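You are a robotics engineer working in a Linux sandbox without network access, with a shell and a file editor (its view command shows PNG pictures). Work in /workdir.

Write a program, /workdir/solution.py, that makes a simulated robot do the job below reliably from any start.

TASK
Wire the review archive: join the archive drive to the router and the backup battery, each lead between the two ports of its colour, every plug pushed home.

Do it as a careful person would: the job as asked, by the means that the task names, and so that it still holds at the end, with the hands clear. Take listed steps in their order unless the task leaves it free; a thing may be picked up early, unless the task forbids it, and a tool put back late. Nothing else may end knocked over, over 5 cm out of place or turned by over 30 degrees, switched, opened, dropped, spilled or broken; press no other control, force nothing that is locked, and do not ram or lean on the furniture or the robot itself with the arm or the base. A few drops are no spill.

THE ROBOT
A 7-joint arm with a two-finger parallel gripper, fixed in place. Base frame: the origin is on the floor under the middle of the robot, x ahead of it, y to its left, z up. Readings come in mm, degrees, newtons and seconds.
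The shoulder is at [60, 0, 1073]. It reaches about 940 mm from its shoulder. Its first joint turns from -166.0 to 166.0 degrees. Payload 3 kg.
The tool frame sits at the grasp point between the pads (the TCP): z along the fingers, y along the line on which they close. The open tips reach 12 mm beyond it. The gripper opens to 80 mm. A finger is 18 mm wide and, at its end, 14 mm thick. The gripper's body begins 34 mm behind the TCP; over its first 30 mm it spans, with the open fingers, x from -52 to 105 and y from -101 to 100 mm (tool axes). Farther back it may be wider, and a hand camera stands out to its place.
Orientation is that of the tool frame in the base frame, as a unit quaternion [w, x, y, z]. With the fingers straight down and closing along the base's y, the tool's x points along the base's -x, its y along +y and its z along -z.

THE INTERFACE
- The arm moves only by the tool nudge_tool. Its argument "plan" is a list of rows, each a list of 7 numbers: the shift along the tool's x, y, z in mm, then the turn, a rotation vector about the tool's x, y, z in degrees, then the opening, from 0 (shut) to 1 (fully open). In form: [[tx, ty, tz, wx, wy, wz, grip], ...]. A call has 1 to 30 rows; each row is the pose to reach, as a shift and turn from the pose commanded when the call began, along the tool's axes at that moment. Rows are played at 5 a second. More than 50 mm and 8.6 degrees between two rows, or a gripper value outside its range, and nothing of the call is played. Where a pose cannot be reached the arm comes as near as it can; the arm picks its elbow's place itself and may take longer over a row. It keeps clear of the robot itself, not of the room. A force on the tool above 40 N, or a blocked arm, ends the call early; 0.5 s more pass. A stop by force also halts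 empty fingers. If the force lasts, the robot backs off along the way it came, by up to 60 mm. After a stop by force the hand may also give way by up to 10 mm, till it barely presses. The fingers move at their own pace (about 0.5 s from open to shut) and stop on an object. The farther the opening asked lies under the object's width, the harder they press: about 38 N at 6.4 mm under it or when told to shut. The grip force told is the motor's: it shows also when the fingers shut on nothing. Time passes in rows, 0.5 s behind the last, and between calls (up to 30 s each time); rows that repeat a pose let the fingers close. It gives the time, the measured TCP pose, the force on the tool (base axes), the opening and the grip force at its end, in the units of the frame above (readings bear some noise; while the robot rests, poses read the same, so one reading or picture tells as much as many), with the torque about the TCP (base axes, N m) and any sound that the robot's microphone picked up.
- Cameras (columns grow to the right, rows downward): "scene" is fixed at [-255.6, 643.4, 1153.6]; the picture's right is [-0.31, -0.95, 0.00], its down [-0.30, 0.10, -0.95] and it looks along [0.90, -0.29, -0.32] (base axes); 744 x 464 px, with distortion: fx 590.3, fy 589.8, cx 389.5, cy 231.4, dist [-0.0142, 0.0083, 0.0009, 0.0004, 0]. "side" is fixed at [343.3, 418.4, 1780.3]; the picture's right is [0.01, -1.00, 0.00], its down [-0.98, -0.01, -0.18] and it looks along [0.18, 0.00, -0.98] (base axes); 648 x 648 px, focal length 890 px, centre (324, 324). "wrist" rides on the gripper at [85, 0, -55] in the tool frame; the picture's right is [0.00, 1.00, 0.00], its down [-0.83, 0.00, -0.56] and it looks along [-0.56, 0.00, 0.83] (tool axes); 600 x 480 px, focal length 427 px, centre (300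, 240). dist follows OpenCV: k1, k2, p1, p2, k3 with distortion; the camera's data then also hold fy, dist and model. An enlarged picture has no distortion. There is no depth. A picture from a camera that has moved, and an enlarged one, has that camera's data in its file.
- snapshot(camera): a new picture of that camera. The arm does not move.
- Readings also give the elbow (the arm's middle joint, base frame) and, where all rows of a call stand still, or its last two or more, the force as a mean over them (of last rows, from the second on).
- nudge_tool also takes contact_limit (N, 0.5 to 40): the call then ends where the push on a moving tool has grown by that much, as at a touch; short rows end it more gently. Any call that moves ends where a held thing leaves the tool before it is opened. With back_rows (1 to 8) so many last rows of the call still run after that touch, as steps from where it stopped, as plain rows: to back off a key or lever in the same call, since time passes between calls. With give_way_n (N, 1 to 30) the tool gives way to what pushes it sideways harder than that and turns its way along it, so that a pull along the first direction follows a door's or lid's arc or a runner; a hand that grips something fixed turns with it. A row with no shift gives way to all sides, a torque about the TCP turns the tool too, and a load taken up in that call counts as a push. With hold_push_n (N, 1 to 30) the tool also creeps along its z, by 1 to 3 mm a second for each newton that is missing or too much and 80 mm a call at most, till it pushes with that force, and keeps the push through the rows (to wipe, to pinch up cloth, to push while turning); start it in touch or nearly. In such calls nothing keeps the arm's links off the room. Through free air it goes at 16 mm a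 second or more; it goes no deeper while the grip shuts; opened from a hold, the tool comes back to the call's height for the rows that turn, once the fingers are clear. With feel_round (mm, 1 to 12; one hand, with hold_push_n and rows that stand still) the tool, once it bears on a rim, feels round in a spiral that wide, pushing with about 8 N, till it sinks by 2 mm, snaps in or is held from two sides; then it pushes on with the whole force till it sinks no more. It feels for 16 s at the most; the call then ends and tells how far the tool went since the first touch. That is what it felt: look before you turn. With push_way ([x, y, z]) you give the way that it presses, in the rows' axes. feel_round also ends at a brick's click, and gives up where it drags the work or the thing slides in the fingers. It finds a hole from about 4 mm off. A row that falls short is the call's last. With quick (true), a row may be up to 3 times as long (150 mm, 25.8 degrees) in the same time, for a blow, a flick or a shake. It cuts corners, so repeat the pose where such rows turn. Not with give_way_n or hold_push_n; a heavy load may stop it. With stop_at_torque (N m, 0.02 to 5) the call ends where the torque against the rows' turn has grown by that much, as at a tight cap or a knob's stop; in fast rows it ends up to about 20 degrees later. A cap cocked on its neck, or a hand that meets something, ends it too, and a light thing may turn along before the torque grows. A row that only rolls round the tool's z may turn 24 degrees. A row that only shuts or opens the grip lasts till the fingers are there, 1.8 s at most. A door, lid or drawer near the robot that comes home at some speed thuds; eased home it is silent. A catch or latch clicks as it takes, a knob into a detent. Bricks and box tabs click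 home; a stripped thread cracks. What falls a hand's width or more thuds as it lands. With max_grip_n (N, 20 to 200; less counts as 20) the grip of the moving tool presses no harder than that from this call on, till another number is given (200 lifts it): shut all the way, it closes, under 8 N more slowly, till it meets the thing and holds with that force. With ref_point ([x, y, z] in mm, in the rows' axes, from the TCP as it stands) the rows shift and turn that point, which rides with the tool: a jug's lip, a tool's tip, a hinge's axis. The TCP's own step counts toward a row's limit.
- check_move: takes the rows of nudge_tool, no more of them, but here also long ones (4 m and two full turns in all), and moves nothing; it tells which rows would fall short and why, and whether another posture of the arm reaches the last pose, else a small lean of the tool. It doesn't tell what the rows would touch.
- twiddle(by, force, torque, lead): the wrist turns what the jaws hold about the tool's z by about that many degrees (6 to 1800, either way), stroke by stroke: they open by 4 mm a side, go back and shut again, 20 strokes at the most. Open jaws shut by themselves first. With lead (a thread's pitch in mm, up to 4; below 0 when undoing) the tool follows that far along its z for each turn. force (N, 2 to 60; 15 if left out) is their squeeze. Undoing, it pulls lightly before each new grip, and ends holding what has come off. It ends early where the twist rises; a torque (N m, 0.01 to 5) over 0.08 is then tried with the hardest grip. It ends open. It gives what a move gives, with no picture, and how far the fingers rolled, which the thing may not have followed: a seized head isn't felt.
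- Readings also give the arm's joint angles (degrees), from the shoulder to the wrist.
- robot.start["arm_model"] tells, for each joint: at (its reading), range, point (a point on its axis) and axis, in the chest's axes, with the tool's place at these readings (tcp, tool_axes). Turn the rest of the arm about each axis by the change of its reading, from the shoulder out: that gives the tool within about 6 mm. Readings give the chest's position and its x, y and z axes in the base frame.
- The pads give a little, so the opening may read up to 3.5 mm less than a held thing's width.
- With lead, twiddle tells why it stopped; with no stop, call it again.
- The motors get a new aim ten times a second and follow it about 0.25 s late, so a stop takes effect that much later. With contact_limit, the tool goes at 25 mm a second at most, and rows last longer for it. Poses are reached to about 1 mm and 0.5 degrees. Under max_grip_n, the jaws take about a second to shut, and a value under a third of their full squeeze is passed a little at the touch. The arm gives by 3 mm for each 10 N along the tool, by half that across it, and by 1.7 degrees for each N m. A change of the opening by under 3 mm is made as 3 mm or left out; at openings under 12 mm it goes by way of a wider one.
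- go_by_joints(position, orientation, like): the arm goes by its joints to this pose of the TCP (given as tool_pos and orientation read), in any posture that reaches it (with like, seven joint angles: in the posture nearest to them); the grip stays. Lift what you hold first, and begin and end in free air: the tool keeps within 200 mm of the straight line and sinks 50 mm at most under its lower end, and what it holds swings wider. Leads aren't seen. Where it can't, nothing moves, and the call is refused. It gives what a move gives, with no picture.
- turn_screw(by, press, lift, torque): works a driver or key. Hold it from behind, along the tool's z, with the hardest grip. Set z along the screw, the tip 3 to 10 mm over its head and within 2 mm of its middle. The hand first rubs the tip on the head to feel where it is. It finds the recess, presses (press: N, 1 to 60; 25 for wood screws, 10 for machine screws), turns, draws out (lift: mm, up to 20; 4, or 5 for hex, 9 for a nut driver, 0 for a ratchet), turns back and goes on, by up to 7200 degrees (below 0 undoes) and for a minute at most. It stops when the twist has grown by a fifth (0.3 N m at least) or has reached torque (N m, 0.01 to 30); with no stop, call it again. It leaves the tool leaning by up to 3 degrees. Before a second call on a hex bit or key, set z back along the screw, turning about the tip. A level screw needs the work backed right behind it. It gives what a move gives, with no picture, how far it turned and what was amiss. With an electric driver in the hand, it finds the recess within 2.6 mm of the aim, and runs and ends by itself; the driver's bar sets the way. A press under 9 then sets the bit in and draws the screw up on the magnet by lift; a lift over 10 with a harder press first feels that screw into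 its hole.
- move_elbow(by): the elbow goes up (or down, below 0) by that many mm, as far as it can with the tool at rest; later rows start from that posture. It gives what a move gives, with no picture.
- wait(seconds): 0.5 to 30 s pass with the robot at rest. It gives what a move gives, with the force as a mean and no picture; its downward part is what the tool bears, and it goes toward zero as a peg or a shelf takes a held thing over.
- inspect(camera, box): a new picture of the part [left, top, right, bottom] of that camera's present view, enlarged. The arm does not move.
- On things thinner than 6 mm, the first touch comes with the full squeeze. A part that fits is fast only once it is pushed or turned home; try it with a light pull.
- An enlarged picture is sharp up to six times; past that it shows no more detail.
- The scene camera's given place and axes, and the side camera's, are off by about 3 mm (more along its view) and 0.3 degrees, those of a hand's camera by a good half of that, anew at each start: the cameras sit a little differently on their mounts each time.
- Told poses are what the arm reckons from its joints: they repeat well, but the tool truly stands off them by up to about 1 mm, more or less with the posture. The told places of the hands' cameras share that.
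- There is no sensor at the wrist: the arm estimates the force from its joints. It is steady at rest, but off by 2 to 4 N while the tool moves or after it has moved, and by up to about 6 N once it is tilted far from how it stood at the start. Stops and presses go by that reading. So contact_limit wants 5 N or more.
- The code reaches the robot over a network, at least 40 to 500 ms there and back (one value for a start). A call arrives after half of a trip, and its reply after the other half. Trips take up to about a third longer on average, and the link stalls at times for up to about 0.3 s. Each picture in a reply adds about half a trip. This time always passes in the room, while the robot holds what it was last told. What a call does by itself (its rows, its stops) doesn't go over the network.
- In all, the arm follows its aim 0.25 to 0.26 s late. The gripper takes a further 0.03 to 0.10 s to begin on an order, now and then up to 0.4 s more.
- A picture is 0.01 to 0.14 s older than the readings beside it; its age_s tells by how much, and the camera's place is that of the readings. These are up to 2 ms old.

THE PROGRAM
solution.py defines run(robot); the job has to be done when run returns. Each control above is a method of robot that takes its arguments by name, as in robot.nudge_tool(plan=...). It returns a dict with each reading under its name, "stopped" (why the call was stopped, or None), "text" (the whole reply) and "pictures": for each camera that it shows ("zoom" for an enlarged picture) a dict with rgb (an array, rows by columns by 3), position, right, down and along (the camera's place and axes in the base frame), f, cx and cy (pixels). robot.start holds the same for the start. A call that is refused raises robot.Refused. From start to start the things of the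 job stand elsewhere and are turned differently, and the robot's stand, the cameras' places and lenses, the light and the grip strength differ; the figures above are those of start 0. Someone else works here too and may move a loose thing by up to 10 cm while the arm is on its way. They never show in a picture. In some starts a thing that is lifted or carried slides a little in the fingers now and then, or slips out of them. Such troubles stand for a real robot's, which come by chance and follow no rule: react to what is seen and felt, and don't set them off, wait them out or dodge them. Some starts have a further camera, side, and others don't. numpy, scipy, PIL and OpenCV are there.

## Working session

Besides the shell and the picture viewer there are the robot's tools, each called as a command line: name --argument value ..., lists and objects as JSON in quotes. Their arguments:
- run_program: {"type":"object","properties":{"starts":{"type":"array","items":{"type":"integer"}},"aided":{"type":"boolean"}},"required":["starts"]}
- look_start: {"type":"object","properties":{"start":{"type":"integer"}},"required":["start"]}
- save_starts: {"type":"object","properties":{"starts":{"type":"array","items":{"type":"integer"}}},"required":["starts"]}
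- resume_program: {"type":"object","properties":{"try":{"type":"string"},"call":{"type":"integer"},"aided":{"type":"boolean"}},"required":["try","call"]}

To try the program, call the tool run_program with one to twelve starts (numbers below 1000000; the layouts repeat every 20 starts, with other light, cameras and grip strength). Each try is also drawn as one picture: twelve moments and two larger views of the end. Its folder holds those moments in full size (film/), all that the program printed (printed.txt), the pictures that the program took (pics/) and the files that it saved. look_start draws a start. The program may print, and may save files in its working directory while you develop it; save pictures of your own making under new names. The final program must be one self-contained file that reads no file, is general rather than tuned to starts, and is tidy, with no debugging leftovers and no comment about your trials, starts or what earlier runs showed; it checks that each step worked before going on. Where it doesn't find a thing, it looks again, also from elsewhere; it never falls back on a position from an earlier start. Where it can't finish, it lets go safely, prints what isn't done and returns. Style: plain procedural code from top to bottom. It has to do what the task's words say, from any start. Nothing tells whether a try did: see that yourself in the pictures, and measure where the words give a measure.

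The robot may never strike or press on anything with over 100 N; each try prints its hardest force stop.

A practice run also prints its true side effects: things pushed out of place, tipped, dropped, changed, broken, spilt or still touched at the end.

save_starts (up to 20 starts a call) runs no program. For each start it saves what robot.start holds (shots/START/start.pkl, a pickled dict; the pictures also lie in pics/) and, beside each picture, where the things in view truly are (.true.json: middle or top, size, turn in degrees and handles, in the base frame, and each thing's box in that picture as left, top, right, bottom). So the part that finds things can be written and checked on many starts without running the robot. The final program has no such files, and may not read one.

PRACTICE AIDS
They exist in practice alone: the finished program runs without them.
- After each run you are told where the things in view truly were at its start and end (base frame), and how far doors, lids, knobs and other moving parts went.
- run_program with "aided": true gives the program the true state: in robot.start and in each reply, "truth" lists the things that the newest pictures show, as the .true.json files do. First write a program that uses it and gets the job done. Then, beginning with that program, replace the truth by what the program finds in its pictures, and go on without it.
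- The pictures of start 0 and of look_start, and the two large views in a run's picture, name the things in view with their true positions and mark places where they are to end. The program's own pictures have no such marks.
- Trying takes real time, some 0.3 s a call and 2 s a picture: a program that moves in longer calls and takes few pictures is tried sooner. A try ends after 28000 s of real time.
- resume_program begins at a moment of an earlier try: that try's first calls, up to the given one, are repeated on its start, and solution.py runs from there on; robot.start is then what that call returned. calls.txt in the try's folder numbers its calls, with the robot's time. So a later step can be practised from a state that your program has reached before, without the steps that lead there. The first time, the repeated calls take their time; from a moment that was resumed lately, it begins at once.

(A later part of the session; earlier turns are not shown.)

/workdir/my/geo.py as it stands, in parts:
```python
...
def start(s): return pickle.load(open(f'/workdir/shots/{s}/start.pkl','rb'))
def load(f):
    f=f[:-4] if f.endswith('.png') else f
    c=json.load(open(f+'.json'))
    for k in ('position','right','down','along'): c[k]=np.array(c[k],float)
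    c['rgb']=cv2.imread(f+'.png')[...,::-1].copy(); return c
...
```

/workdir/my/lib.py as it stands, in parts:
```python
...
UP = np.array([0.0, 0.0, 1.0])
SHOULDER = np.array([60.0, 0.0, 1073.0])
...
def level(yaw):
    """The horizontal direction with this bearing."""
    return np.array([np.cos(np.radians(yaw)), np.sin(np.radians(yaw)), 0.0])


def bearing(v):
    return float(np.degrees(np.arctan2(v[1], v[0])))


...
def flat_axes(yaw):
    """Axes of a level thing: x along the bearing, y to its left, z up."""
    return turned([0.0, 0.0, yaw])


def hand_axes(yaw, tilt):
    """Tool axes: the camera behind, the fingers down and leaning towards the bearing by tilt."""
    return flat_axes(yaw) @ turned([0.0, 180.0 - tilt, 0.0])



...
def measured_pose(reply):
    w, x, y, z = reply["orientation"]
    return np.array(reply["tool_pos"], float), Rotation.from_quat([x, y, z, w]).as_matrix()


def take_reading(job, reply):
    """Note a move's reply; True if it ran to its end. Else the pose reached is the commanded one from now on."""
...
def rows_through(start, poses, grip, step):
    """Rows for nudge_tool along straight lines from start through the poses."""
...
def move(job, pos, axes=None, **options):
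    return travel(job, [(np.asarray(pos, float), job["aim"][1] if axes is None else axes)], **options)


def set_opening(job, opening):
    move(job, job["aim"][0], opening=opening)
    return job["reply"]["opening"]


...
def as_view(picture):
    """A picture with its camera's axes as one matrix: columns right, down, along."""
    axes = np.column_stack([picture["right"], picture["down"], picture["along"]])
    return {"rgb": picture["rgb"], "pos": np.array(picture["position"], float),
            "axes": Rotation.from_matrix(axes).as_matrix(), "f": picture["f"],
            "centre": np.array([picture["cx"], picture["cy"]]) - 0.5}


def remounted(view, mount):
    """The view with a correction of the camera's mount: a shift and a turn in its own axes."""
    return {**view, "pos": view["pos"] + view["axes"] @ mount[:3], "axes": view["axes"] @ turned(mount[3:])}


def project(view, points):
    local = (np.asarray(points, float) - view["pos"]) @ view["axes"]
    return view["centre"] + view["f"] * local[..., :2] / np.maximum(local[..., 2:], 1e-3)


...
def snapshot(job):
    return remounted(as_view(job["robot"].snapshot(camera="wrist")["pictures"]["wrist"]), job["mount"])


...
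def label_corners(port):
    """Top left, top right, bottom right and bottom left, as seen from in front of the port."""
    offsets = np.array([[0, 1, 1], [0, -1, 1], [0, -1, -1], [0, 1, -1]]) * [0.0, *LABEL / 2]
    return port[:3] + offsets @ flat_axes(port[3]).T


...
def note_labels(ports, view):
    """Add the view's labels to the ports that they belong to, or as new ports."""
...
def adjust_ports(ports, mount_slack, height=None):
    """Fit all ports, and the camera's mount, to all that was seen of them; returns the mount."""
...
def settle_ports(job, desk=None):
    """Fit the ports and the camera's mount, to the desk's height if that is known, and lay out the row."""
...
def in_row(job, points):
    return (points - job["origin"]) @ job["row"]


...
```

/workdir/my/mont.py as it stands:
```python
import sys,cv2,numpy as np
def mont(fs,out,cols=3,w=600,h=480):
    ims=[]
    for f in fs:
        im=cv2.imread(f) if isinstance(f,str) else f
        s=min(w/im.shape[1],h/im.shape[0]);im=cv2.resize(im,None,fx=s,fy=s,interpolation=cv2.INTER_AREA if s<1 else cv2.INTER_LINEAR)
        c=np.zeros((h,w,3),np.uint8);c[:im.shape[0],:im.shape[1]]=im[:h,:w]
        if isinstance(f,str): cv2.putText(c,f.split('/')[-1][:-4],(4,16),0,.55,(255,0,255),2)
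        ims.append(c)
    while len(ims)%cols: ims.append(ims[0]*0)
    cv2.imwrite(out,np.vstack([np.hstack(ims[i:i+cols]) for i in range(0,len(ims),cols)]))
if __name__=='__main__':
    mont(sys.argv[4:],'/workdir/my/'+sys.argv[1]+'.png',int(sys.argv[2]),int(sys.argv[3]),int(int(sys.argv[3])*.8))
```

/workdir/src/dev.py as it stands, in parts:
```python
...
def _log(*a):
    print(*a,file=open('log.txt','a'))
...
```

```bash
cd /workdir && cat > my/resurvey.py <<'EOF'
import sys; sys.path.insert(0,'/workdir/my')
import json,glob,pickle
from lib import *
import lib
np.set_printoptions(precision=2,suppress=True,linewidth=200,legacy='1.25')
def pic(f):
    j=json.load(open(f[:-4]+'.json')); j['rgb']=cv2.imread(f)[...,::-1].copy(); return j
def ports_of(d):
    fs=sorted(f for f in glob.glob(d+'/pics/*.png') if ('wrist' in f or 'zoom' in f) and '000_' not in f)
    ports=[];first=True
    for f in fs:
        v=as_view(pic(f));v['name']=f.split('/')[-1]
        if v['pos'][2]>1180 and not first: break
        if v['pos'][2]<960 and first: first=False; adjust_ports(ports,np.full(6,1e-3))
        note_labels(ports,v)
        if 'zoom' in f: adjust_ports(ports,np.full(6,1e-3))
    return sorted([p for p in ports if len(p['seen'])>1],key=lambda p:p['pos']@level(-45))
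if __name__=='__main__':
    ports=ports_of(sys.argv[1]); job={'ports':ports}
    for desk in (None,740.0):
        settle_ports(job,desk); print(job['mount'],job['desk'],job['yaw'])
        for p in ports:
            print(p['colour'],in_row(job,p['pos']),round(p['yaw'],1),' '.join('%s:%.1f'%(v['name'][:5],np.abs(project(remounted(v,job['mount']),label_corners([*p['pos'],p['yaw']]))-q).max()) for v,q in p['seen']))
EOF
python3 my/resurvey.py runs/016_start3
```

```text
[-1.16  4.38 -4.3   0.2   0.22 -0.2 ] 743.1698034288781 45.06039579828757
yellow [239.66  -1.72  47.48] 45.9 006_w:1.0 011_w:0.7
blue [169.61  -0.53  48.09] 45.4 003_w:0.9 006_w:0.8 011_w:0.3 013_w:0.5 014_z:1.3
blue [60.   -0.42 48.03] 45.0 003_w:1.0 006_w:1.2 017_w:1.9 018_z:2.3 020_w:0.9 024_w:1.2 027_w:0.8
green [ 0.   -0.02 48.04] 44.9 003_w:0.9 006_w:1.4 017_w:0.8 020_w:1.1 021_z:1.9 024_w:1.1 025_z:1.5 027_w:0.8 028_z:0.8 031_w:0.8
red [-60.     0.54  48.2 ] 45.0 003_w:1.0 008_w:1.0 020_w:0.9 024_w:1.0 027_w:1.0 031_w:0.8 032_z:2.0
green [-169.96   -0.08   47.59] 44.3 003_w:2.0 008_w:0.3 035_w:0.5 036_z:1.7
red [-239.32    2.23   48.57] 45.0 008_w:0.4 035_w:0.8 038_w:0.4 039_z:0.8
[-1.11  1.74 -2.25  0.14  0.21 -0.2 ] 740.0 45.067729487708256
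yellow [239.66  -1.61  47.61] 45.9 006_w:1.1 011_w:0.6
blue [169.63  -0.62  48.11] 45.4 003_w:1.0 006_w:0.9 011_w:0.4 013_w:0.4 014_z:1.2
blue [59.98 -0.48 48.07] 45.0 003_w:1.1 006_w:1.4 017_w:1.9 018_z:2.3 020_w:1.0 024_w:1.2 027_w:0.8
green [-0.   -0.09 48.09] 44.9 003_w:1.0 006_w:1.6 017_w:0.8 020_w:1.1 021_z:1.8 024_w:1.2 025_z:1.4 027_w:0.8 028_z:0.7 031_w:0.8
red [-59.99   0.5   48.25] 45.1 003_w:0.9 008_w:0.9 020_w:1.0 024_w:1.0 027_w:0.9 031_w:0.8 032_z:2.1
green [-169.95    0.18   47.77] 44.3 003_w:2.0 008_w:0.4 035_w:0.4 036_z:1.4
red [-239.33    2.11   48.56] 44.9 008_w:0.4 035_w:0.7 038_w:0.4 039_z:0.8
```

```bash
cd /workdir && cat > src/x_probe.py <<'EOF'

import glob
def _load(robot,f):
    job=_pk.load(open(f,'rb')); job['robot']=robot; job['reply']=robot.start; job['aim']=measured_pose(robot.start); job['grip']=0.0; job['tries']=Counter()
    return job
def _say(job,port,tag):
    r=job['reply'];pos,axes=measured_pose(r);F=flat_axes(port['yaw'])
    t=[t for t in job['robot'].snapshot(camera='wrist').get('truth',[]) if t['name']==port['colour']+' plug']
    t=min(t,key=lambda t:np.linalg.norm(t['centre']-pos))
    _log(tag,'t',r['time'],'tcp',((pos-port['pos'])@F).round(1),'plug',((t['centre']-port['pos'])@F).round(1),t['yaw'],t['tilt'],'F',(np.array(r['ft_force'])@F).round(1),'T',(np.array(r['ft_torque'])@F).round(2),'grip',r['grip_force'],r['opening'],[l[:70] for l in r['text'].split('\n') if l.startswith(('heard','stopped'))])
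def run(robot):
    job=_load(robot,'/workdir/runs/016_start8/map10.pkl')
    port=min(job['ports'],key=lambda p:np.linalg.norm(p['pos']-job['aim'][0]))
    _say(job,port,'begin'); way=level(port['yaw'])
    for k in range(10):
        ok=move(job,job['aim'][0]+way*1.5,step=1.5); _say(job,port,'push')
        if not ok or 'snap' in job['reply']['text']: break
    for d in (10,12,14):
        move(job,job['aim'][0]+way*d,step=d); _say(job,port,'shove %d'%d)
        if 'snap' in job['reply']['text']: break
        move(job,job['reply']['tool_pos'])
    move(job,job['reply']['tool_pos']);set_opening(job,30); _say(job,port,'open')
EOF
cat my/lib.py src/dev.py src/x_probe.py > solution.py
```

```text
(no output)
```

resume_program --try "016_start8" --call 258 --aided true

```text
start 8: the program ran to its end; ended at 604 s after 25 calls; force stops 1, the hardest at 40 N; side effects: none; picture: runs/017_start8/film.png
truly, at the start (base frame, mm): blue lead middle [334.0, 440.0, 743.0]; blue plug middle [221.0, 571.0, 746.0], turned 41.0 degrees; blue plug middle [448.0, 311.0, 746.0], turned -139.0 degrees; green lead middle [461.0, 255.0, 743.0]; green plug middle [312.0, 373.0, 746.0], turned 51.0 degrees; green plug middle [609.0, 136.0, 746.0], turned -129.0 degrees; red lead middle [406.0, 224.0, 743.0]; red plug middle [250.0, 334.0, 746.0], turned 54.0 degrees; red plug middle [560.0, 111.0, 746.0], turned -126.0 degrees
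truly, at the end (base frame, mm): blue lead middle [305.0, 440.0, 773.0]; blue plug middle [331.0, 543.0, 789.0], turned -45.0 degrees; blue plug middle [409.0, 466.0, 788.0], turned -45.0 degrees; green lead middle [445.0, 293.0, 768.0]; green plug middle [450.0, 421.0, 788.0], turned -44.0 degrees; green plug middle [570.0, 301.0, 789.0], turned -45.0 degrees; red lead middle [449.0, 233.0, 757.0]; red plug middle [282.0, 310.0, 746.0], turned 52.0 degrees; red plug middle [619.0, 252.0, 789.0], turned -46.0 degrees
```

```bash
cd /workdir && grep -v '^     !' runs/017_start8/log.txt | cut -c1-330
```

```text
begin t 582.2 tcp [-19.9   0.4  11.2] plug [-15.8   0.7   1.9] -47.0 85 F [-5.7  0.7  1.6] T [-0.12 -0.42 -0.03] grip 47.0 15.0 ['stopped in row 3: it sank and bears again, or is held from two sides; ']
push t 583.9 tcp [-19.9   0.4  11.2] plug [-15.8   0.7   1.9] -47.0 85 F [-10.3   1.3   2. ] T [-0.13 -0.47 -0.03] grip 47.2 15.0 []
push t 585.6 tcp [-19.9   0.4  11.2] plug [-15.8   0.7   1.9] -47.0 85 F [-14.6   2.6   3.9] T [-0.12 -0.47 -0.02] grip 47.0 15.0 []
push t 587.3 tcp [-19.9   0.5  11.3] plug [-15.8   0.7   1.9] -47.0 85 F [-16.8   1.8   4. ] T [-0.11 -0.45 -0.02] grip 47.0 15.0 []
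push t 588.9 tcp [-19.8   0.4  11.3] plug [-15.8   0.7   1.9] -47.0 85 F [-21.4   3.3   7.1] T [-0.09 -0.42  0.  ] grip 47.3 15.0 []
push t 590.5 tcp [-19.8   0.4  11.4] plug [-15.8   0.7   1.9] -47.0 84 F [-27.9   3.8   9.4] T [-0.08 -0.38  0.03] grip 47.2 15.0 []
push t 592.3 tcp [-19.4   0.3  11.4] plug [-15.8   0.7   1.9] -46.0 85 F [-29.7   5.4  10.9] T [-0.16 -0.28  0.06] grip 47.1 15.0 []
push t 593.9 tcp [-19.4   0.4  11.4] plug [-15.8   0.7   1.9] -46.0 85 F [-33.7   5.1  12. ] T [-0.16 -0.32  0.06] grip 47.2 15.0 []
push t 595.7 tcp [-19.4   0.4  11.3] plug [-15.8   0.7   1.9] -46.0 85 F [-7.6  2.8  3.7] T [-0.2  -0.37  0.  ] grip 46.8 15.0 ['stopped in row 1: the force on the tool passed its limit at 40 N (the ']
shove 10 t 597.4 tcp [-19.2   0.4  11.3] plug [-15.8   0.7   1.9] -46.0 85 F [-33.4   4.8   9.7] T [-0.16 -0.37  0.04] grip 46.9 15.0 []
shove 12 t 600.2 tcp [-18.3   0.2  11.3] plug [-14.4   0.7   1.9] -46.0 85 F [-37.4   2.5  12.7] T [ 0.18 -0.17  0.11] grip 46.7 15.0 ['heard: snap']
open t 603.5 tcp [-18.4   0.3  11. ] plug [-14.4   0.7   0.9] -46.0 86 F [-1.4  0.4  1.9] T [-0.13 -0.18 -0.06] grip 0.1 30.0 []
```

```bash
cd /workdir && cat > src/x_probe.py <<'EOF'

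import glob
def _load(robot,f):
    job=_pk.load(open(f,'rb')); job['robot']=robot; job['reply']=robot.start; job['aim']=measured_pose(robot.start); job['grip']=0.0; job['tries']=Counter()
    return job
def _say(job,port,tag):
    r=job['reply'];pos,axes=measured_pose(r);F=flat_axes(port['yaw'])
    t=[t for t in job['robot'].snapshot(camera='wrist').get('truth',[]) if t['name']==port['colour']+' plug']
    t=min(t,key=lambda t:np.linalg.norm(t['centre']-pos))
    _log(tag,'t',r['time'],'tcp',((pos-port['pos'])@F).round(1),'plug',((t['centre']-port['pos'])@F).round(1),t['yaw'],t['tilt'],'F',(np.array(r['ft_force'])@F).round(1),'T',(np.array(r['ft_torque'])@F).round(2),'grip',r['grip_force'],r['opening'],[l[:70] for l in r['text'].split('\n') if l.startswith(('heard','stopped'))])
def run(robot):
    t=robot.start['time']
    job=_load(robot,'/workdir/runs/'+('016_start8/map10.pkl' if t>560 else '016_start9/map11.pkl' if t>520 else '016_start4/map10.pkl'))
    port=min(job['ports'],key=lambda p:np.linalg.norm(p['pos']-job['aim'][0]))
    _say(job,port,'begin'); way=level(port['yaw'])
    take_reading(job, robot.nudge_tool(plan=[[0.0] * 7] * 3, hold_push_n=12.0, feel_round=4.0,push_way=(job['aim'][1].T@way).tolist()))
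    _say(job,port,'feel')
    for k in range(16):
        f=np.array(job['reply']['ft_force']); side=f-(f@way)*way
        ok=move(job,job['aim'][0]+way*1.5+UP*0.3+0.12*side,step=5); _say(job,port,'push')
        if not ok or 'snap' in job['reply']['text']: break
    move(job,job['reply']['tool_pos']);set_opening(job,30); _say(job,port,'open')
EOF
cat my/lib.py src/dev.py src/x_probe.py > solution.py; grep -n "^24[0-3] " runs/016_start4/calls.txt
```

```text
240:240 464.9 s snapshot
241:241 465.0 s inspect
242:242 468.6 s nudge_tool
243:243 483.8 s nudge_tool
```

resume_program --try "016_start8" --call 257 --aided true

```text
start 8: the program ran to its end; ended at 596 s after 20 calls; force stops 0; side effects: none; picture: runs/018_start8/film.png
truly, at the start (base frame, mm): blue lead middle [334.0, 440.0, 743.0]; blue plug middle [221.0, 571.0, 746.0], turned 41.0 degrees; blue plug middle [448.0, 311.0, 746.0], turned -139.0 degrees; green lead middle [461.0, 255.0, 743.0]; green plug middle [312.0, 373.0, 746.0], turned 51.0 degrees; green plug middle [609.0, 136.0, 746.0], turned -129.0 degrees; red lead middle [406.0, 224.0, 743.0]; red plug middle [250.0, 334.0, 746.0], turned 54.0 degrees; red plug middle [560.0, 111.0, 746.0], turned -126.0 degrees
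truly, at the end (base frame, mm): blue lead middle [305.0, 440.0, 773.0]; blue plug middle [331.0, 543.0, 789.0], turned -45.0 degrees; blue plug middle [409.0, 466.0, 788.0], turned -45.0 degrees; green lead middle [445.0, 293.0, 768.0]; green plug middle [450.0, 421.0, 788.0], turned -44.0 degrees; green plug middle [570.0, 301.0, 789.0], turned -45.0 degrees; red lead middle [450.0, 233.0, 756.0]; red plug middle [283.0, 310.0, 746.0], turned 52.0 degrees; red plug middle [619.0, 252.0, 789.0], turned -44.0 degrees
```

resume_program --try "016_start4" --call 242 --aided true

```text
start 4: the program ran to its end; ended at 491 s after 22 calls; force stops 0; side effects: none; picture: runs/019_start4/film.png
truly, at the start (base frame, mm): blue lead middle [451.0, 460.0, 743.0]; blue plug middle [334.0, 584.0, 746.0], turned 41.0 degrees; blue plug middle [585.0, 354.0, 746.0], turned -127.0 degrees; green lead middle [542.0, 360.0, 744.0]; green plug middle [433.0, 516.0, 746.0], turned 35.0 degrees; green plug middle [650.0, 203.0, 746.0], turned -145.0 degrees; red lead middle [378.0, 360.0, 743.0]; red plug middle [230.0, 481.0, 746.0], turned 50.0 degrees; red plug middle [523.0, 236.0, 746.0], turned -130.0 degrees
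truly, at the end (base frame, mm): blue lead middle [310.0, 486.0, 743.0]; blue plug middle [192.0, 611.0, 746.0], turned 38.0 degrees; blue plug middle [452.0, 390.0, 746.0], turned -111.0 degrees; green lead middle [550.0, 301.0, 759.0]; green plug middle [418.0, 420.0, 748.0], turned 29.0 degrees; green plug middle [711.0, 301.0, 789.0], turned -47.0 degrees; red lead middle [378.0, 343.0, 743.0]; red plug middle [240.0, 475.0, 746.0], turned 46.0 degrees; red plug middle [516.0, 212.0, 746.0], turned -133.0 degrees
```

```bash
cd /workdir && grep -hv '^     !' runs/018_start8/log.txt runs/019_start4/log.txt | cut -c1-250
```

```text
begin t 570.2 tcp [-31.5  -0.6  10.3] plug [-27.2  -0.7   0.9] -45.0 89 F [-2.2  0.8 -1.1] T [-0.08 -0.41 -0.06] grip 46.4 15.0 []
feel t 581.1 tcp [-23.8  -0.4  10. ] plug [-19.4  -0.    0.9] -44.0 88 F [-1.5  0.8 -0.2] T [-0.11 -0.2  -0.01] grip 47.3 15.0 ['stopped in row 3: it sank and bears again, or is held from two sides; ']
push t 582.8 tcp [-23.7  -0.5  10.1] plug [-19.4  -0.    0.9] -44.0 88 F [-4.8  2.   1.5] T [-0.12 -0.19  0.  ] grip 46.7 15.0 []
push t 584.5 tcp [-23.7  -0.5  10.2] plug [-19.4  -0.    0.9] -44.0 88 F [-9.8  1.   2.8] T [-0.13 -0.19 -0.01] grip 47.0 15.0 []
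push t 586.1 tcp [-23.7  -0.5  10.3] plug [-19.4  -0.    0.9] -44.0 88 F [-12.7   1.6   1.6] T [-0.11 -0.08 -0.01] grip 47.0 15.0 []
push t 587.8 tcp [-23.3  -0.5  10.3] plug [-18.   -0.    0.9] -44.0 88 F [-16.8   2.3   2.4] T [-0.08 -0.12  0.06] grip 47.0 15.0 []
push t 589.5 tcp [-22.8  -0.3  10.3] plug [-18.   -0.    0.9] -45.0 88 F [-21.6   0.8   1.8] T [-0.07 -0.11  0.02] grip 46.8 15.0 []
push t 591.1 tcp [-22.3  -0.3  10.3] plug [-18.   -0.    0.9] -45.0 88 F [-22.3   0.2   1.6] T [-0.12  0.05 -0.02] grip 46.6 15.0 []
push t 592.7 tcp [-19.2  -0.2  10.3] plug [-14.4   0.7   0.9] -45.0 88 F [-18.3  -0.2  -2.7] T [-0.2   0.   -0.05] grip 47.2 15.0 ['heard: snap']
open t 595.7 tcp [-19.1  -0.3   9.9] plug [-14.4   0.7   0.9] -44.0 88 F [-1.  -0.7  0.2] T [-0.07 -0.08 -0.04] grip 0.0 30.0 []
begin t 468.6 tcp [-33.5  -1.5  11.5] plug [-26.9  -0.9   2. ] -46.0 88 F [-1.2 -0.8  0.4] T [-0.08 -0.08 -0.03] grip 35.9 15.0 []
feel t 482.7 tcp [-24.5  -0.6  11.3] plug [-19.1  -0.2   1. ] -47.0 87 F [-0.5 -2.2  0.1] T [-0.11  0.23  0.01] grip 36.1 15.0 ['stopped in row 3: it sank and bears again, or is held from two sides; ']
push t 483.6 tcp [-24.4  -0.7  11.3] plug [-19.1  -0.2   1. ] -47.0 87 F [-4.9 -0.8  1.7] T [-0.11  0.25  0.02] grip 36.3 15.0 []
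push t 484.4 tcp [-24.4  -0.7  11.3] plug [-19.1  -0.2   1. ] -47.0 86 F [-9.4  0.5  3.1] T [-0.09  0.25  0.06] grip 36.1 15.0 []
push t 485.4 tcp [-24.1  -0.8  11.5] plug [-18.4  -0.9   1. ] -47.0 86 F [-14.6   1.    2.6] T [-0.06  0.31  0.1 ] grip 35.9 15.0 []
push t 486.2 tcp [-24.1  -0.7  11.5] plug [-18.4  -0.9   2. ] -47.0 86 F [-17.6   0.9   3.1] T [-0.07  0.37  0.08] grip 36.1 15.0 []
push t 487.1 tcp [-23.2  -0.7  11.7] plug [-17.7  -0.2   2. ] -47.0 86 F [-19.2   1.6   1.5] T [-0.14  0.37  0.21] grip 36.3 15.0 []
push t 487.9 tcp [-23.1  -0.7  11.7] plug [-17.7  -0.2   2. ] -47.0 86 F [-23.6   1.8   2.5] T [-0.13  0.38  0.2 ] grip 36.6 15.0 []
push t 488.7 tcp [-21.9  -1.1  11.5] plug [-15.6  -0.9   1. ] -47.0 86 F [-24.7   0.9   0.3] T [-0.21  0.6   0.02] grip 36.0 15.0 []
push t 489.6 tcp [-19.8  -0.9  11.4] plug [-14.2  -0.9   1. ] -47.0 86 F [-20.9   1.5  -0.8] T [-0.16  0.41  0.14] grip 36.0 15.0 ['heard: snap']
open t 491.4 tcp [-19.4  -0.9  11. ] plug [-14.2  -0.9   1. ] -47.0 87 F [ 0.3 -1.3  0.5] T [-0.06  0.18  0.01] grip 0.1 30.3 []
```

```bash
cd /workdir && tail -12 runs/016_start10/log.txt | cut -c1-220; echo; grep -v 'fit [12]\|HELD\|mount' runs/016_start11/log.txt | cut -c1-200; tail -14 runs/016_start10/calls.txt; python3 my/draw.py runs/016_start11/map0[1-9].pkl runs/016_start11/map1[0-2].pkl runs/016_start6/map0[89].pkl runs/016_start6/map1[03].pkl runs/016_start4/map0[456].pkl runs/016_start4/map1[01].pkl
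```

```text
     fit 1 [ 1.3 -0.1 -0.5] [-0.1 -1.4 -0.6] 0.88
  HELD [-3.5 -0.1 11.3] pitch 13.6 op 15.0
  ENTER True gap 4.5 off [0. 1.]
     ! (170,18,59) t=547 F [-17.6, -15.1, 3.4] op 15.0 None ['heard: snap']
  PUSH True gap 0.3 F 32 t=548
     ! (169,10,64) t=551 F [-2.4, -3.5, 0.2] op 32.1 stopped in row 3: the force on the tool changed by as much a []
     ! (170,10,66) t=552 F [-4.9, -3.6, 3.2] op 31.9 stopped in row 2: the force on the tool changed by as much a []
     ! (170,10,67) t=553 F [0.2, -3.5, 0.0] op 32.2 stopped in row 3: the force on the tool changed by as much a []
     ! (169,11,72) t=555 F [1.2, -1.4, 0.6] op 32.1 stopped in row 2: the force on the tool changed by as much a []
     ! (170,10,69) t=556 F [1.2, -0.2, -0.4] op 32.1 stopped in row 3: the force on the tool changed by as much a []
     ! (170,11,72) t=557 F [0.2, -0.7, 0.4] op 32.1 stopped in row 2: the force on the tool changed by as much a []
  LIFT FAILED

MAP 1 t=40 b(163,69,6)-80 b(-173,107,6)91 g(380,17,6)-72 g(16,120,6)103 r(-280,103,6)63 r(79,223,6)-108 | in: 
     ! (200,149,15) t=51 F [2.2, -0.7, 0.4] op 4.8 stopped in row 9: the force on the tool changed by as much a []
MAP 2 t=67 b(164,69,6)-80 b(-172,107,6)91 g(16,120,6)103 g(381,17,6)-72 r(-280,103,6)67 r(79,223,6)-104 | in: 
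  SWEEP (-272,78,16) tilt 8 to (-272,109,16) True
MAP 3 t=98 b(164,68,6)-80 b(-173,107,6)91 g(16,120,6)103 g(380,17,6)-72 r(80,223,6)-108 r(-285,126,6)79 | in: 
  GRIP r(-285,126,6)79 [15.0, 2.2, 5.0, 34.0] op 15.0 [-2.4  0.  10.4] pitch 15.0
  LAY (-307,214,0) 88 True
MAP 4 t=144 b(164,68,6)-80 b(-173,107,6)91 g(15,120,6)103 g(381,16,6)-72 r(-308,217,6)87 r(70,216,6)-88 | in: 
  SWEEP (-164,87,16) tilt 8 to (-164,112,16) True
MAP 5 t=174 b(163,68,6)-80 b(-171,131,6)103 g(16,120,6)103 g(380,17,6)-72 r(-308,217,6)91 r(70,216,6)-88 | in: 
  GRIP b(-171,131,6)103 [15.0, 2.2, 5.0, 34.0] op 15.0 [-2.4  0.  10.4] pitch 15.0
  LAY (-410,159,0) 99 True
MAP 6 t=228 b(-410,159,6)99 b(-76,105,6)-80 g(380,17,6)-72 g(16,120,6)103 r(70,216,6)-88 r(-308,217,6)87 | in: 
  SWEEP (-85,84,16) tilt 8 to (-85,109,16) True
MAP 7 t=258 b(-411,159,6)95 b(-74,126,6)-88 g(15,120,6)103 g(380,17,6)-72 r(70,216,6)-88 r(-308,217,6)91 | in: 
  SWEEP (-83,107,16) tilt 8 to (-83,140,16) True
MAP 8 t=288 b(-411,159,6)99 b(-74,157,6)-96 g(16,120,6)103 g(380,17,6)-72 r(70,216,6)-88 r(-308,217,6)87 | in: 
  SWEEP (-139,124,13) tilt 8 to (-139,140,13) True
MAP 9 t=318 b(-410,159,6)99 b(-72,159,6)-88 g(15,120,6)103 g(380,17,6)-72 r(70,216,6)-88 r(-308,217,6)87 | in: 
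  GRIP g(15,120,6)103 [15.0, 2.2, 5.0, 34.0] op 15.0 [-2.4 -0.  10.2] pitch 15.0
     ! (0,22,59) t=354 F [-0.1, -1.1, 2.3] op 15.0 stopped in row 3: it sank and bears again, or is held from t []
  ENTER True gap 4.3 off [0.1 2.1]
     ! (0,18,59) t=360 F [-16.9, -18.4, 6.8] op 15.0 None ['heard: snap']
  PUSH True gap 0.2 F 0 t=361
MAP 10 t=377 b(-411,159,6)99 b(-73,159,6)-88 g(281,72,6)-56 r(-308,217,6)87 r(70,216,6)-88 | in: g1.3
  SWEEP (273,45,17) tilt 15 to (273,82,17) True
MAP 11 t=408 b(-410,159,6)99 b(-72,159,6)-88 g(287,99,6)-68 r(70,216,6)-88 r(-308,217,6)87 | in: g1.4
  SWEEP (279,75,16) tilt 8 to (279,100,16) True
MAP 12 t=440 b(-410,159,6)99 b(-72,159,6)-88 g(290,117,6)-76 r(-308,217,6)91 r(70,216,6)-88 | in: g1.4
  GRIP g(290,117,6)-76 [15.0, 2.2, 5.0, 34.0] op 15.0 [-2.4  0.  10.5] pitch 15.0
     ! (169,17,59) t=473 F [-0.3, -2.9, 0.6] op 15.0 stopped in row 3: it sank and bears again, or is held from t ['heard: snap']
  ENTER True gap -1.5 off [0.4 0.7]
  PUSH True gap -1.5 F 4 t=476
MAP 13 t=492 b(-411,159,6)99 b(-72,160,6)-88 r(-308,217,6)87 r(70,216,6)-88 | in: g1.5 g-1.6
  GRIP r(70,216,6)-88 [15.0, 2.2, 5.0, 34.0] op 15.0 [-2.4  0.  10.5] pitch 15.0
     ! (239,16,59) t=529 F [-0.2, -2.5, -0.6] op 15.0 stopped in row 3: it sank and bears again, or is held from t ['heard: snap']
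  ENTER True gap -0.5 off [-0.2  0. ]
  PUSH True gap -0.5 F 2 t=532
MAP 14 t=550 b(-410,159,6)95 b(-72,160,6)-88 r(-36,214,6)95 | in: g1.0 g-1.8 r0.6
  GRIP r(-36,214,6)95 [15.0, 2.2, 5.0, 34.0] op 15.0 [-2.4 -0.  10.3] pitch 15.0
     ! (59,22,59) t=592 F [0.4, -1.1, 1.0] op 15.0 stopped in row 3: it sank and bears again, or is held from t []
  ENTER True gap 4.8 off [0.2 1.9]
     ! (59,18,59) t=597 F [-15.3, -18.1, 5.0] op 15.0 None ['heard: snap']
  PUSH True gap 1.1 F 2 t=598
MAP 15 t=614 b(-410,159,6)99 b(-72,159,6)-88 | in: g1.2 r1.6 g0.3 r-0.0
267 521.9 s inspect
268 525.6 s nudge_tool
269 543.2 s nudge_tool
270 544.5 s nudge_tool
271 545.7 s nudge_tool
272 546.9 s nudge_tool
273 548.0 s nudge_tool
274 549.8 s nudge_tool
275 551.0 s nudge_tool
276 552.2 s nudge_tool
277 553.4 s nudge_tool
278 554.7 s nudge_tool
279 555.9 s nudge_tool
280 557.1 s nudge_tool
```

View /workdir/my/maps.png

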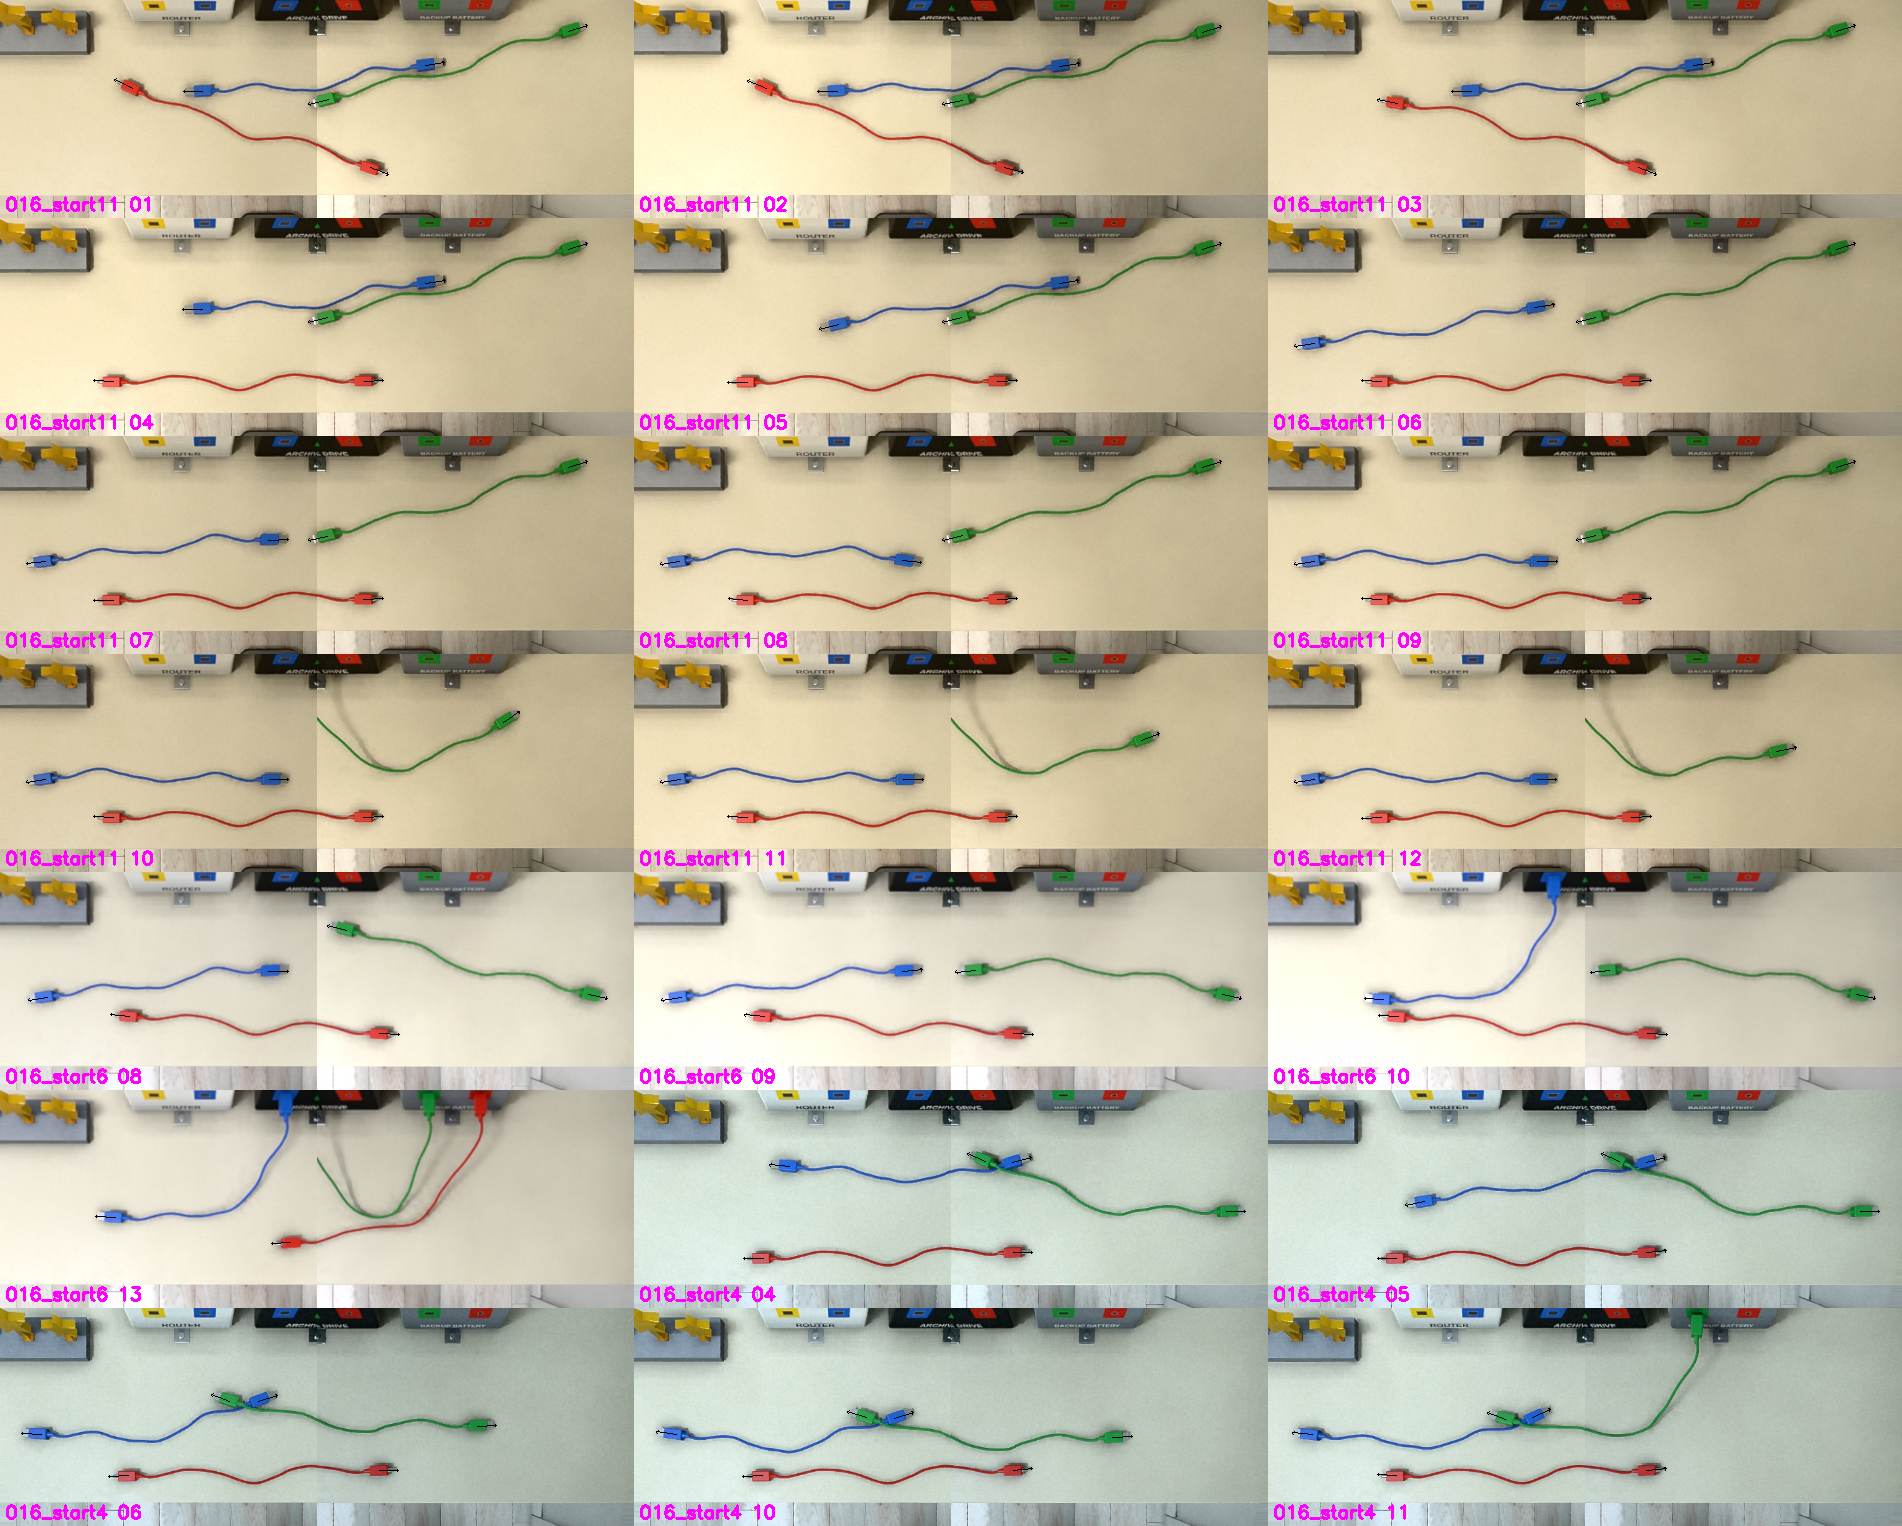

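```bash
cd /workdir && cat > src/x_probe.py <<'EOF'

def run(robot):
    job={'robot':robot,'reply':robot.start,'aim':measured_pose(robot.start),'grip':0.05}
    _log([j['range'] for j in (robot.start['arm_model']['joints'] if 'joints' in robot.start['arm_model'] else [])] or robot.start['arm_model'])
    for p in ((227,438),(120,330),(500,250),(720,100)):
      pos=np.array([*p,880.0])
      for roll in (115,128,140,152):
        yaw=bearing(pos-SHOULDER)-roll
        axes=hand_axes(yaw,15)
        x, y, z, w = Rotation.from_matrix(axes).as_quat()
        try:
            r=robot.go_by_joints(position=(pos+UP*110).tolist(), orientation=[w, x, y, z],like=[bearing(pos-SHOULDER), 15.0, 0.0, 110.0, 0.0, 50.0, roll])
        except robot.Refused as e:
            _log(p,roll,'refused',str(e)[:150]); continue
        job['aim']=(pos+UP*110,axes)
        ja=[l for l in r['text'].split('\n') if l.startswith(('joint angles','elbow'))]
        c=robot.check_move(plan=rows_through(job['aim'],[(pos-UP*124,axes)],0.05,40).tolist())
        ok=move(job,pos)
        _log(p,roll,ja,'|',c['text'][:160].replace('\n',' '),ok,[l for l in job['reply']['text'].split('\n') if l.startswith(('joint angles'))])
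        move(job,pos+UP*110)
EOF
cat my/lib.py src/dev.py src/x_probe.py > solution.py
```

```text
(no output)
```

run_program --starts '[11]'

```text
start 11: the program ran to its end; ended at 50 s after 43 calls; force stops 9, the hardest at 113 N; side effects: none; picture: runs/020_start11/film.png
truly, at the start (base frame, mm): blue lead middle [320.0, 439.0, 743.0]; blue plug middle [189.0, 551.0, 746.0], turned 48.0 degrees; blue plug middle [458.0, 336.0, 746.0], turned -128.0 degrees; green lead middle [480.0, 312.0, 743.0]; green plug middle [314.0, 406.0, 746.0], turned 59.0 degrees; green plug middle [647.0, 220.0, 746.0], turned -119.0 degrees; red lead middle [201.0, 457.0, 743.0]; red plug middle [117.0, 629.0, 746.0], turned 20.0 degrees; red plug middle [288.0, 287.0, 746.0], turned -154.0 degrees; medium star middle [115.0, 747.0, 779.0], turned -45.0 degrees; large star middle [71.0, 791.0, 790.0], turned -45.0 degrees
truly, at the end (base frame, mm): blue lead middle [320.0, 439.0, 743.0]; blue plug middle [189.0, 551.0, 746.0], turned 48.0 degrees; blue plug middle [458.0, 336.0, 746.0], turned -128.0 degrees; green lead middle [480.0, 312.0, 743.0]; green plug middle [314.0, 406.0, 746.0], turned 59.0 degrees; green plug middle [647.0, 220.0, 746.0], turned -119.0 degrees; red lead middle [201.0, 457.0, 743.0]; red plug middle [117.0, 629.0, 746.0], turned 20.0 degrees; red plug middle [288.0, 287.0, 746.0], turned -154.0 degrees
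```

```bash
cd /workdir && cat runs/020_start11/log.txt | cut -c1-420
```

```text
{'at': [51.46, -14.41, 47.79, 130.0, 12.24, 60.36, 92.19], 'range': [[-164.0, 164.0], [-99.0, 99.0], [-164.0, 164.0], [6.0, 174.0], [-164.0, 164.0], [-33.0, 179.0], [-209.0, 119.0]], 'point': [[60.0, 0.0, 0.0], [60.0, 0.0, 0.0], [11.0, -61.5, 306.1], [-3.4, 18.5, 319.9], [-35.3, 391.2, 200.0], [-35.3, 391.2, 200.0], [-38.7, 479.2, 93.0]], 'axis': [[0.0, 0.0, 1.0], [-0.7822, 0.623, 0.0], [-0.1551, -0.1947, 0.9685], [-
(227, 438) 115 refused it found no way there; nothing moved
(227, 438) 128 refused it found no way there; nothing moved
(227, 438) 140 refused it found no way there; nothing moved
(227, 438) 152 refused it found no way there; nothing moved
(120, 330) 115 ['joint angles: [38.2, -39.7, 48.8, 157.7, 17.9, 58.6, 103.0]', 'elbow: [-103.8, -50.2, 1351.1]'] | every row is in reach True ['joint angles: [19.1, -27.5, 74.7, 162.1, 23.8, 37.5, 104.7]']
(120, 330) 128 refused it found no way there; nothing moved
(120, 330) 140 refused it found no way there; nothing moved
(120, 330) 152 refused it found no way there; nothing moved
(500, 250) 115 ['joint angles: [116.5, 40.7, -89.9, 125.9, 30.1, 63.7, 94.2]', 'elbow: [42.0, 220.9, 1312.1]'] | every row is in reach True ['joint angles: [105.1, 44.3, -72.2, 128.8, 38.3, 51.3, 92.6]']
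(500, 250) 128 ['joint angles: [113.8, 42.7, -89.0, 123.4, 32.1, 68.6, 105.0]', 'elbow: [48.1, 230.1, 1304.2]'] | every row is in reach True ['joint angles: [103.8, 46.6, -72.8, 126.5, 40.4, 56.6, 103.2]']
(500, 250) 140 ['joint angles: [-72.3, -79.9, 79.5, 117.8, 61.0, 96.5, 97.4]', 'elbow: [43.9, 319.1, 1142.9]'] | every row is in reach True ['joint angles: [-72.0, -84.9, 90.9, 121.1, 71.0, 88.7, 98.1]']
(500, 250) 152 ['joint angles: [108.9, 56.0, -91.9, 118.4, 44.9, 83.2, 118.7]', 'elbow: [53.2, 272.9, 1251.7]'] | every row is in reach True ['joint angles: [104.6, 64.2, -80.9, 121.1, 56.8, 76.0, 115.7]']
(720, 100) 115 ['joint angles: [59.2, 39.5, -57.4, 101.9, 20.2, 74.6, 116.7]', 'elbow: [240.1, 165.8, 1289.1]'] | every row is in reach False ['joint angles: [57.5, 48.7, -52.5, 106.4, 29.5, 65.7, 113.4]']
     !  t=38 F [-1.9, -0.5, -0.2] op 4.8 stopped in row 4: the force on the tool passed its limit at  []
(720, 100) 128 ['joint angles: [54.5, 44.9, -51.9, 95.8, 23.1, 72.1, 116.6]', 'elbow: [262.9, 172.8, 1260.9]'] | every row is in reach False ['joint angles: [51.0, 52.7, -45.0, 98.4, 28.3, 62.1, 115.8]']
     !  t=42 F [-1.2, -0.2, 0.9] op 4.8 stopped in row 5: the force on the tool passed its limit at  []
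(720, 100) 140 ['joint angles: [53.7, 50.4, -51.6, 92.1, 26.3, 72.8, 116.0]', 'elbow: [275.9, 184.0, 1234.9]'] | every row is in reach False ['joint angles: [50.6, 58.1, -44.9, 94.3, 31.1, 62.7, 115.8]']
     !  t=45 F [-0.7, -0.1, 1.0] op 4.8 stopped in row 4: the force on the tool passed its limit at  []
     !  t=48 F [-2.0, 1.4, 4.4] op 4.8 stopped in row 3: the force on the tool passed its limit at  []
(720, 100) 152 ['joint angles: [50.9, 50.5, -46.9, 93.1, 23.5, 68.3, 113.6]', 'elbow: [283.0, 178.9, 1230.1]'] | every row is in reach False ['joint angles: [47.9, 58.1, -41.4, 93.9, 27.0, 60.0, 113.3]']
     !  t=50 F [-1.8, 2.5, -1.5] op 4.8 stopped in row 5: the force on the tool passed its limit at  []
```

View /workdir/runs/020_start11/film.png

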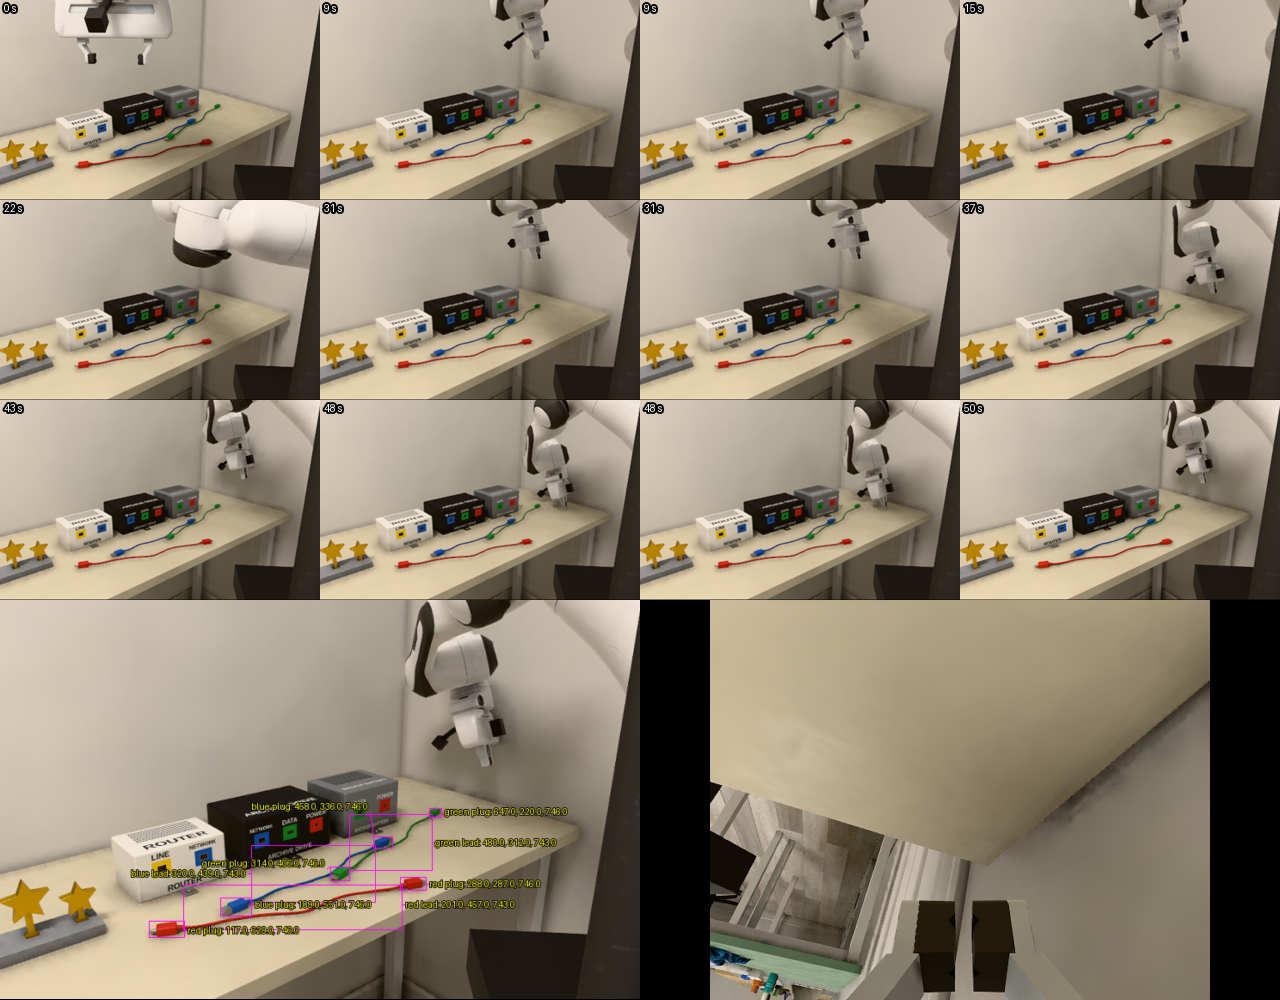

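```bash
cd /workdir && cat runs/020_start11/calls.txt | tail -20; python3 my/mont.py m 4 480 $(for s in 0 1 2 3 4 5 6 7 8 9 10 11 12 13 14 15 16 17 18 19; do ls shots/$s/pics/*scene.png 2>/dev/null | head -1; done)
```

```text
17 30.6 s go_by_joints
18 30.7 s check_move
19 31.9 s nudge_tool
20 33.0 s nudge_tool
21 35.4 s go_by_joints
22 35.4 s check_move
23 36.6 s nudge_tool
24 37.8 s nudge_tool
25 38.9 s go_by_joints
26 39.0 s check_move
27 40.2 s nudge_tool
28 41.5 s nudge_tool
29 42.6 s go_by_joints
30 42.7 s check_move
31 43.9 s nudge_tool
32 45.2 s nudge_tool
33 46.5 s go_by_joints
34 46.6 s check_move
35 48.0 s nudge_tool
36 49.5 s nudge_tool
```

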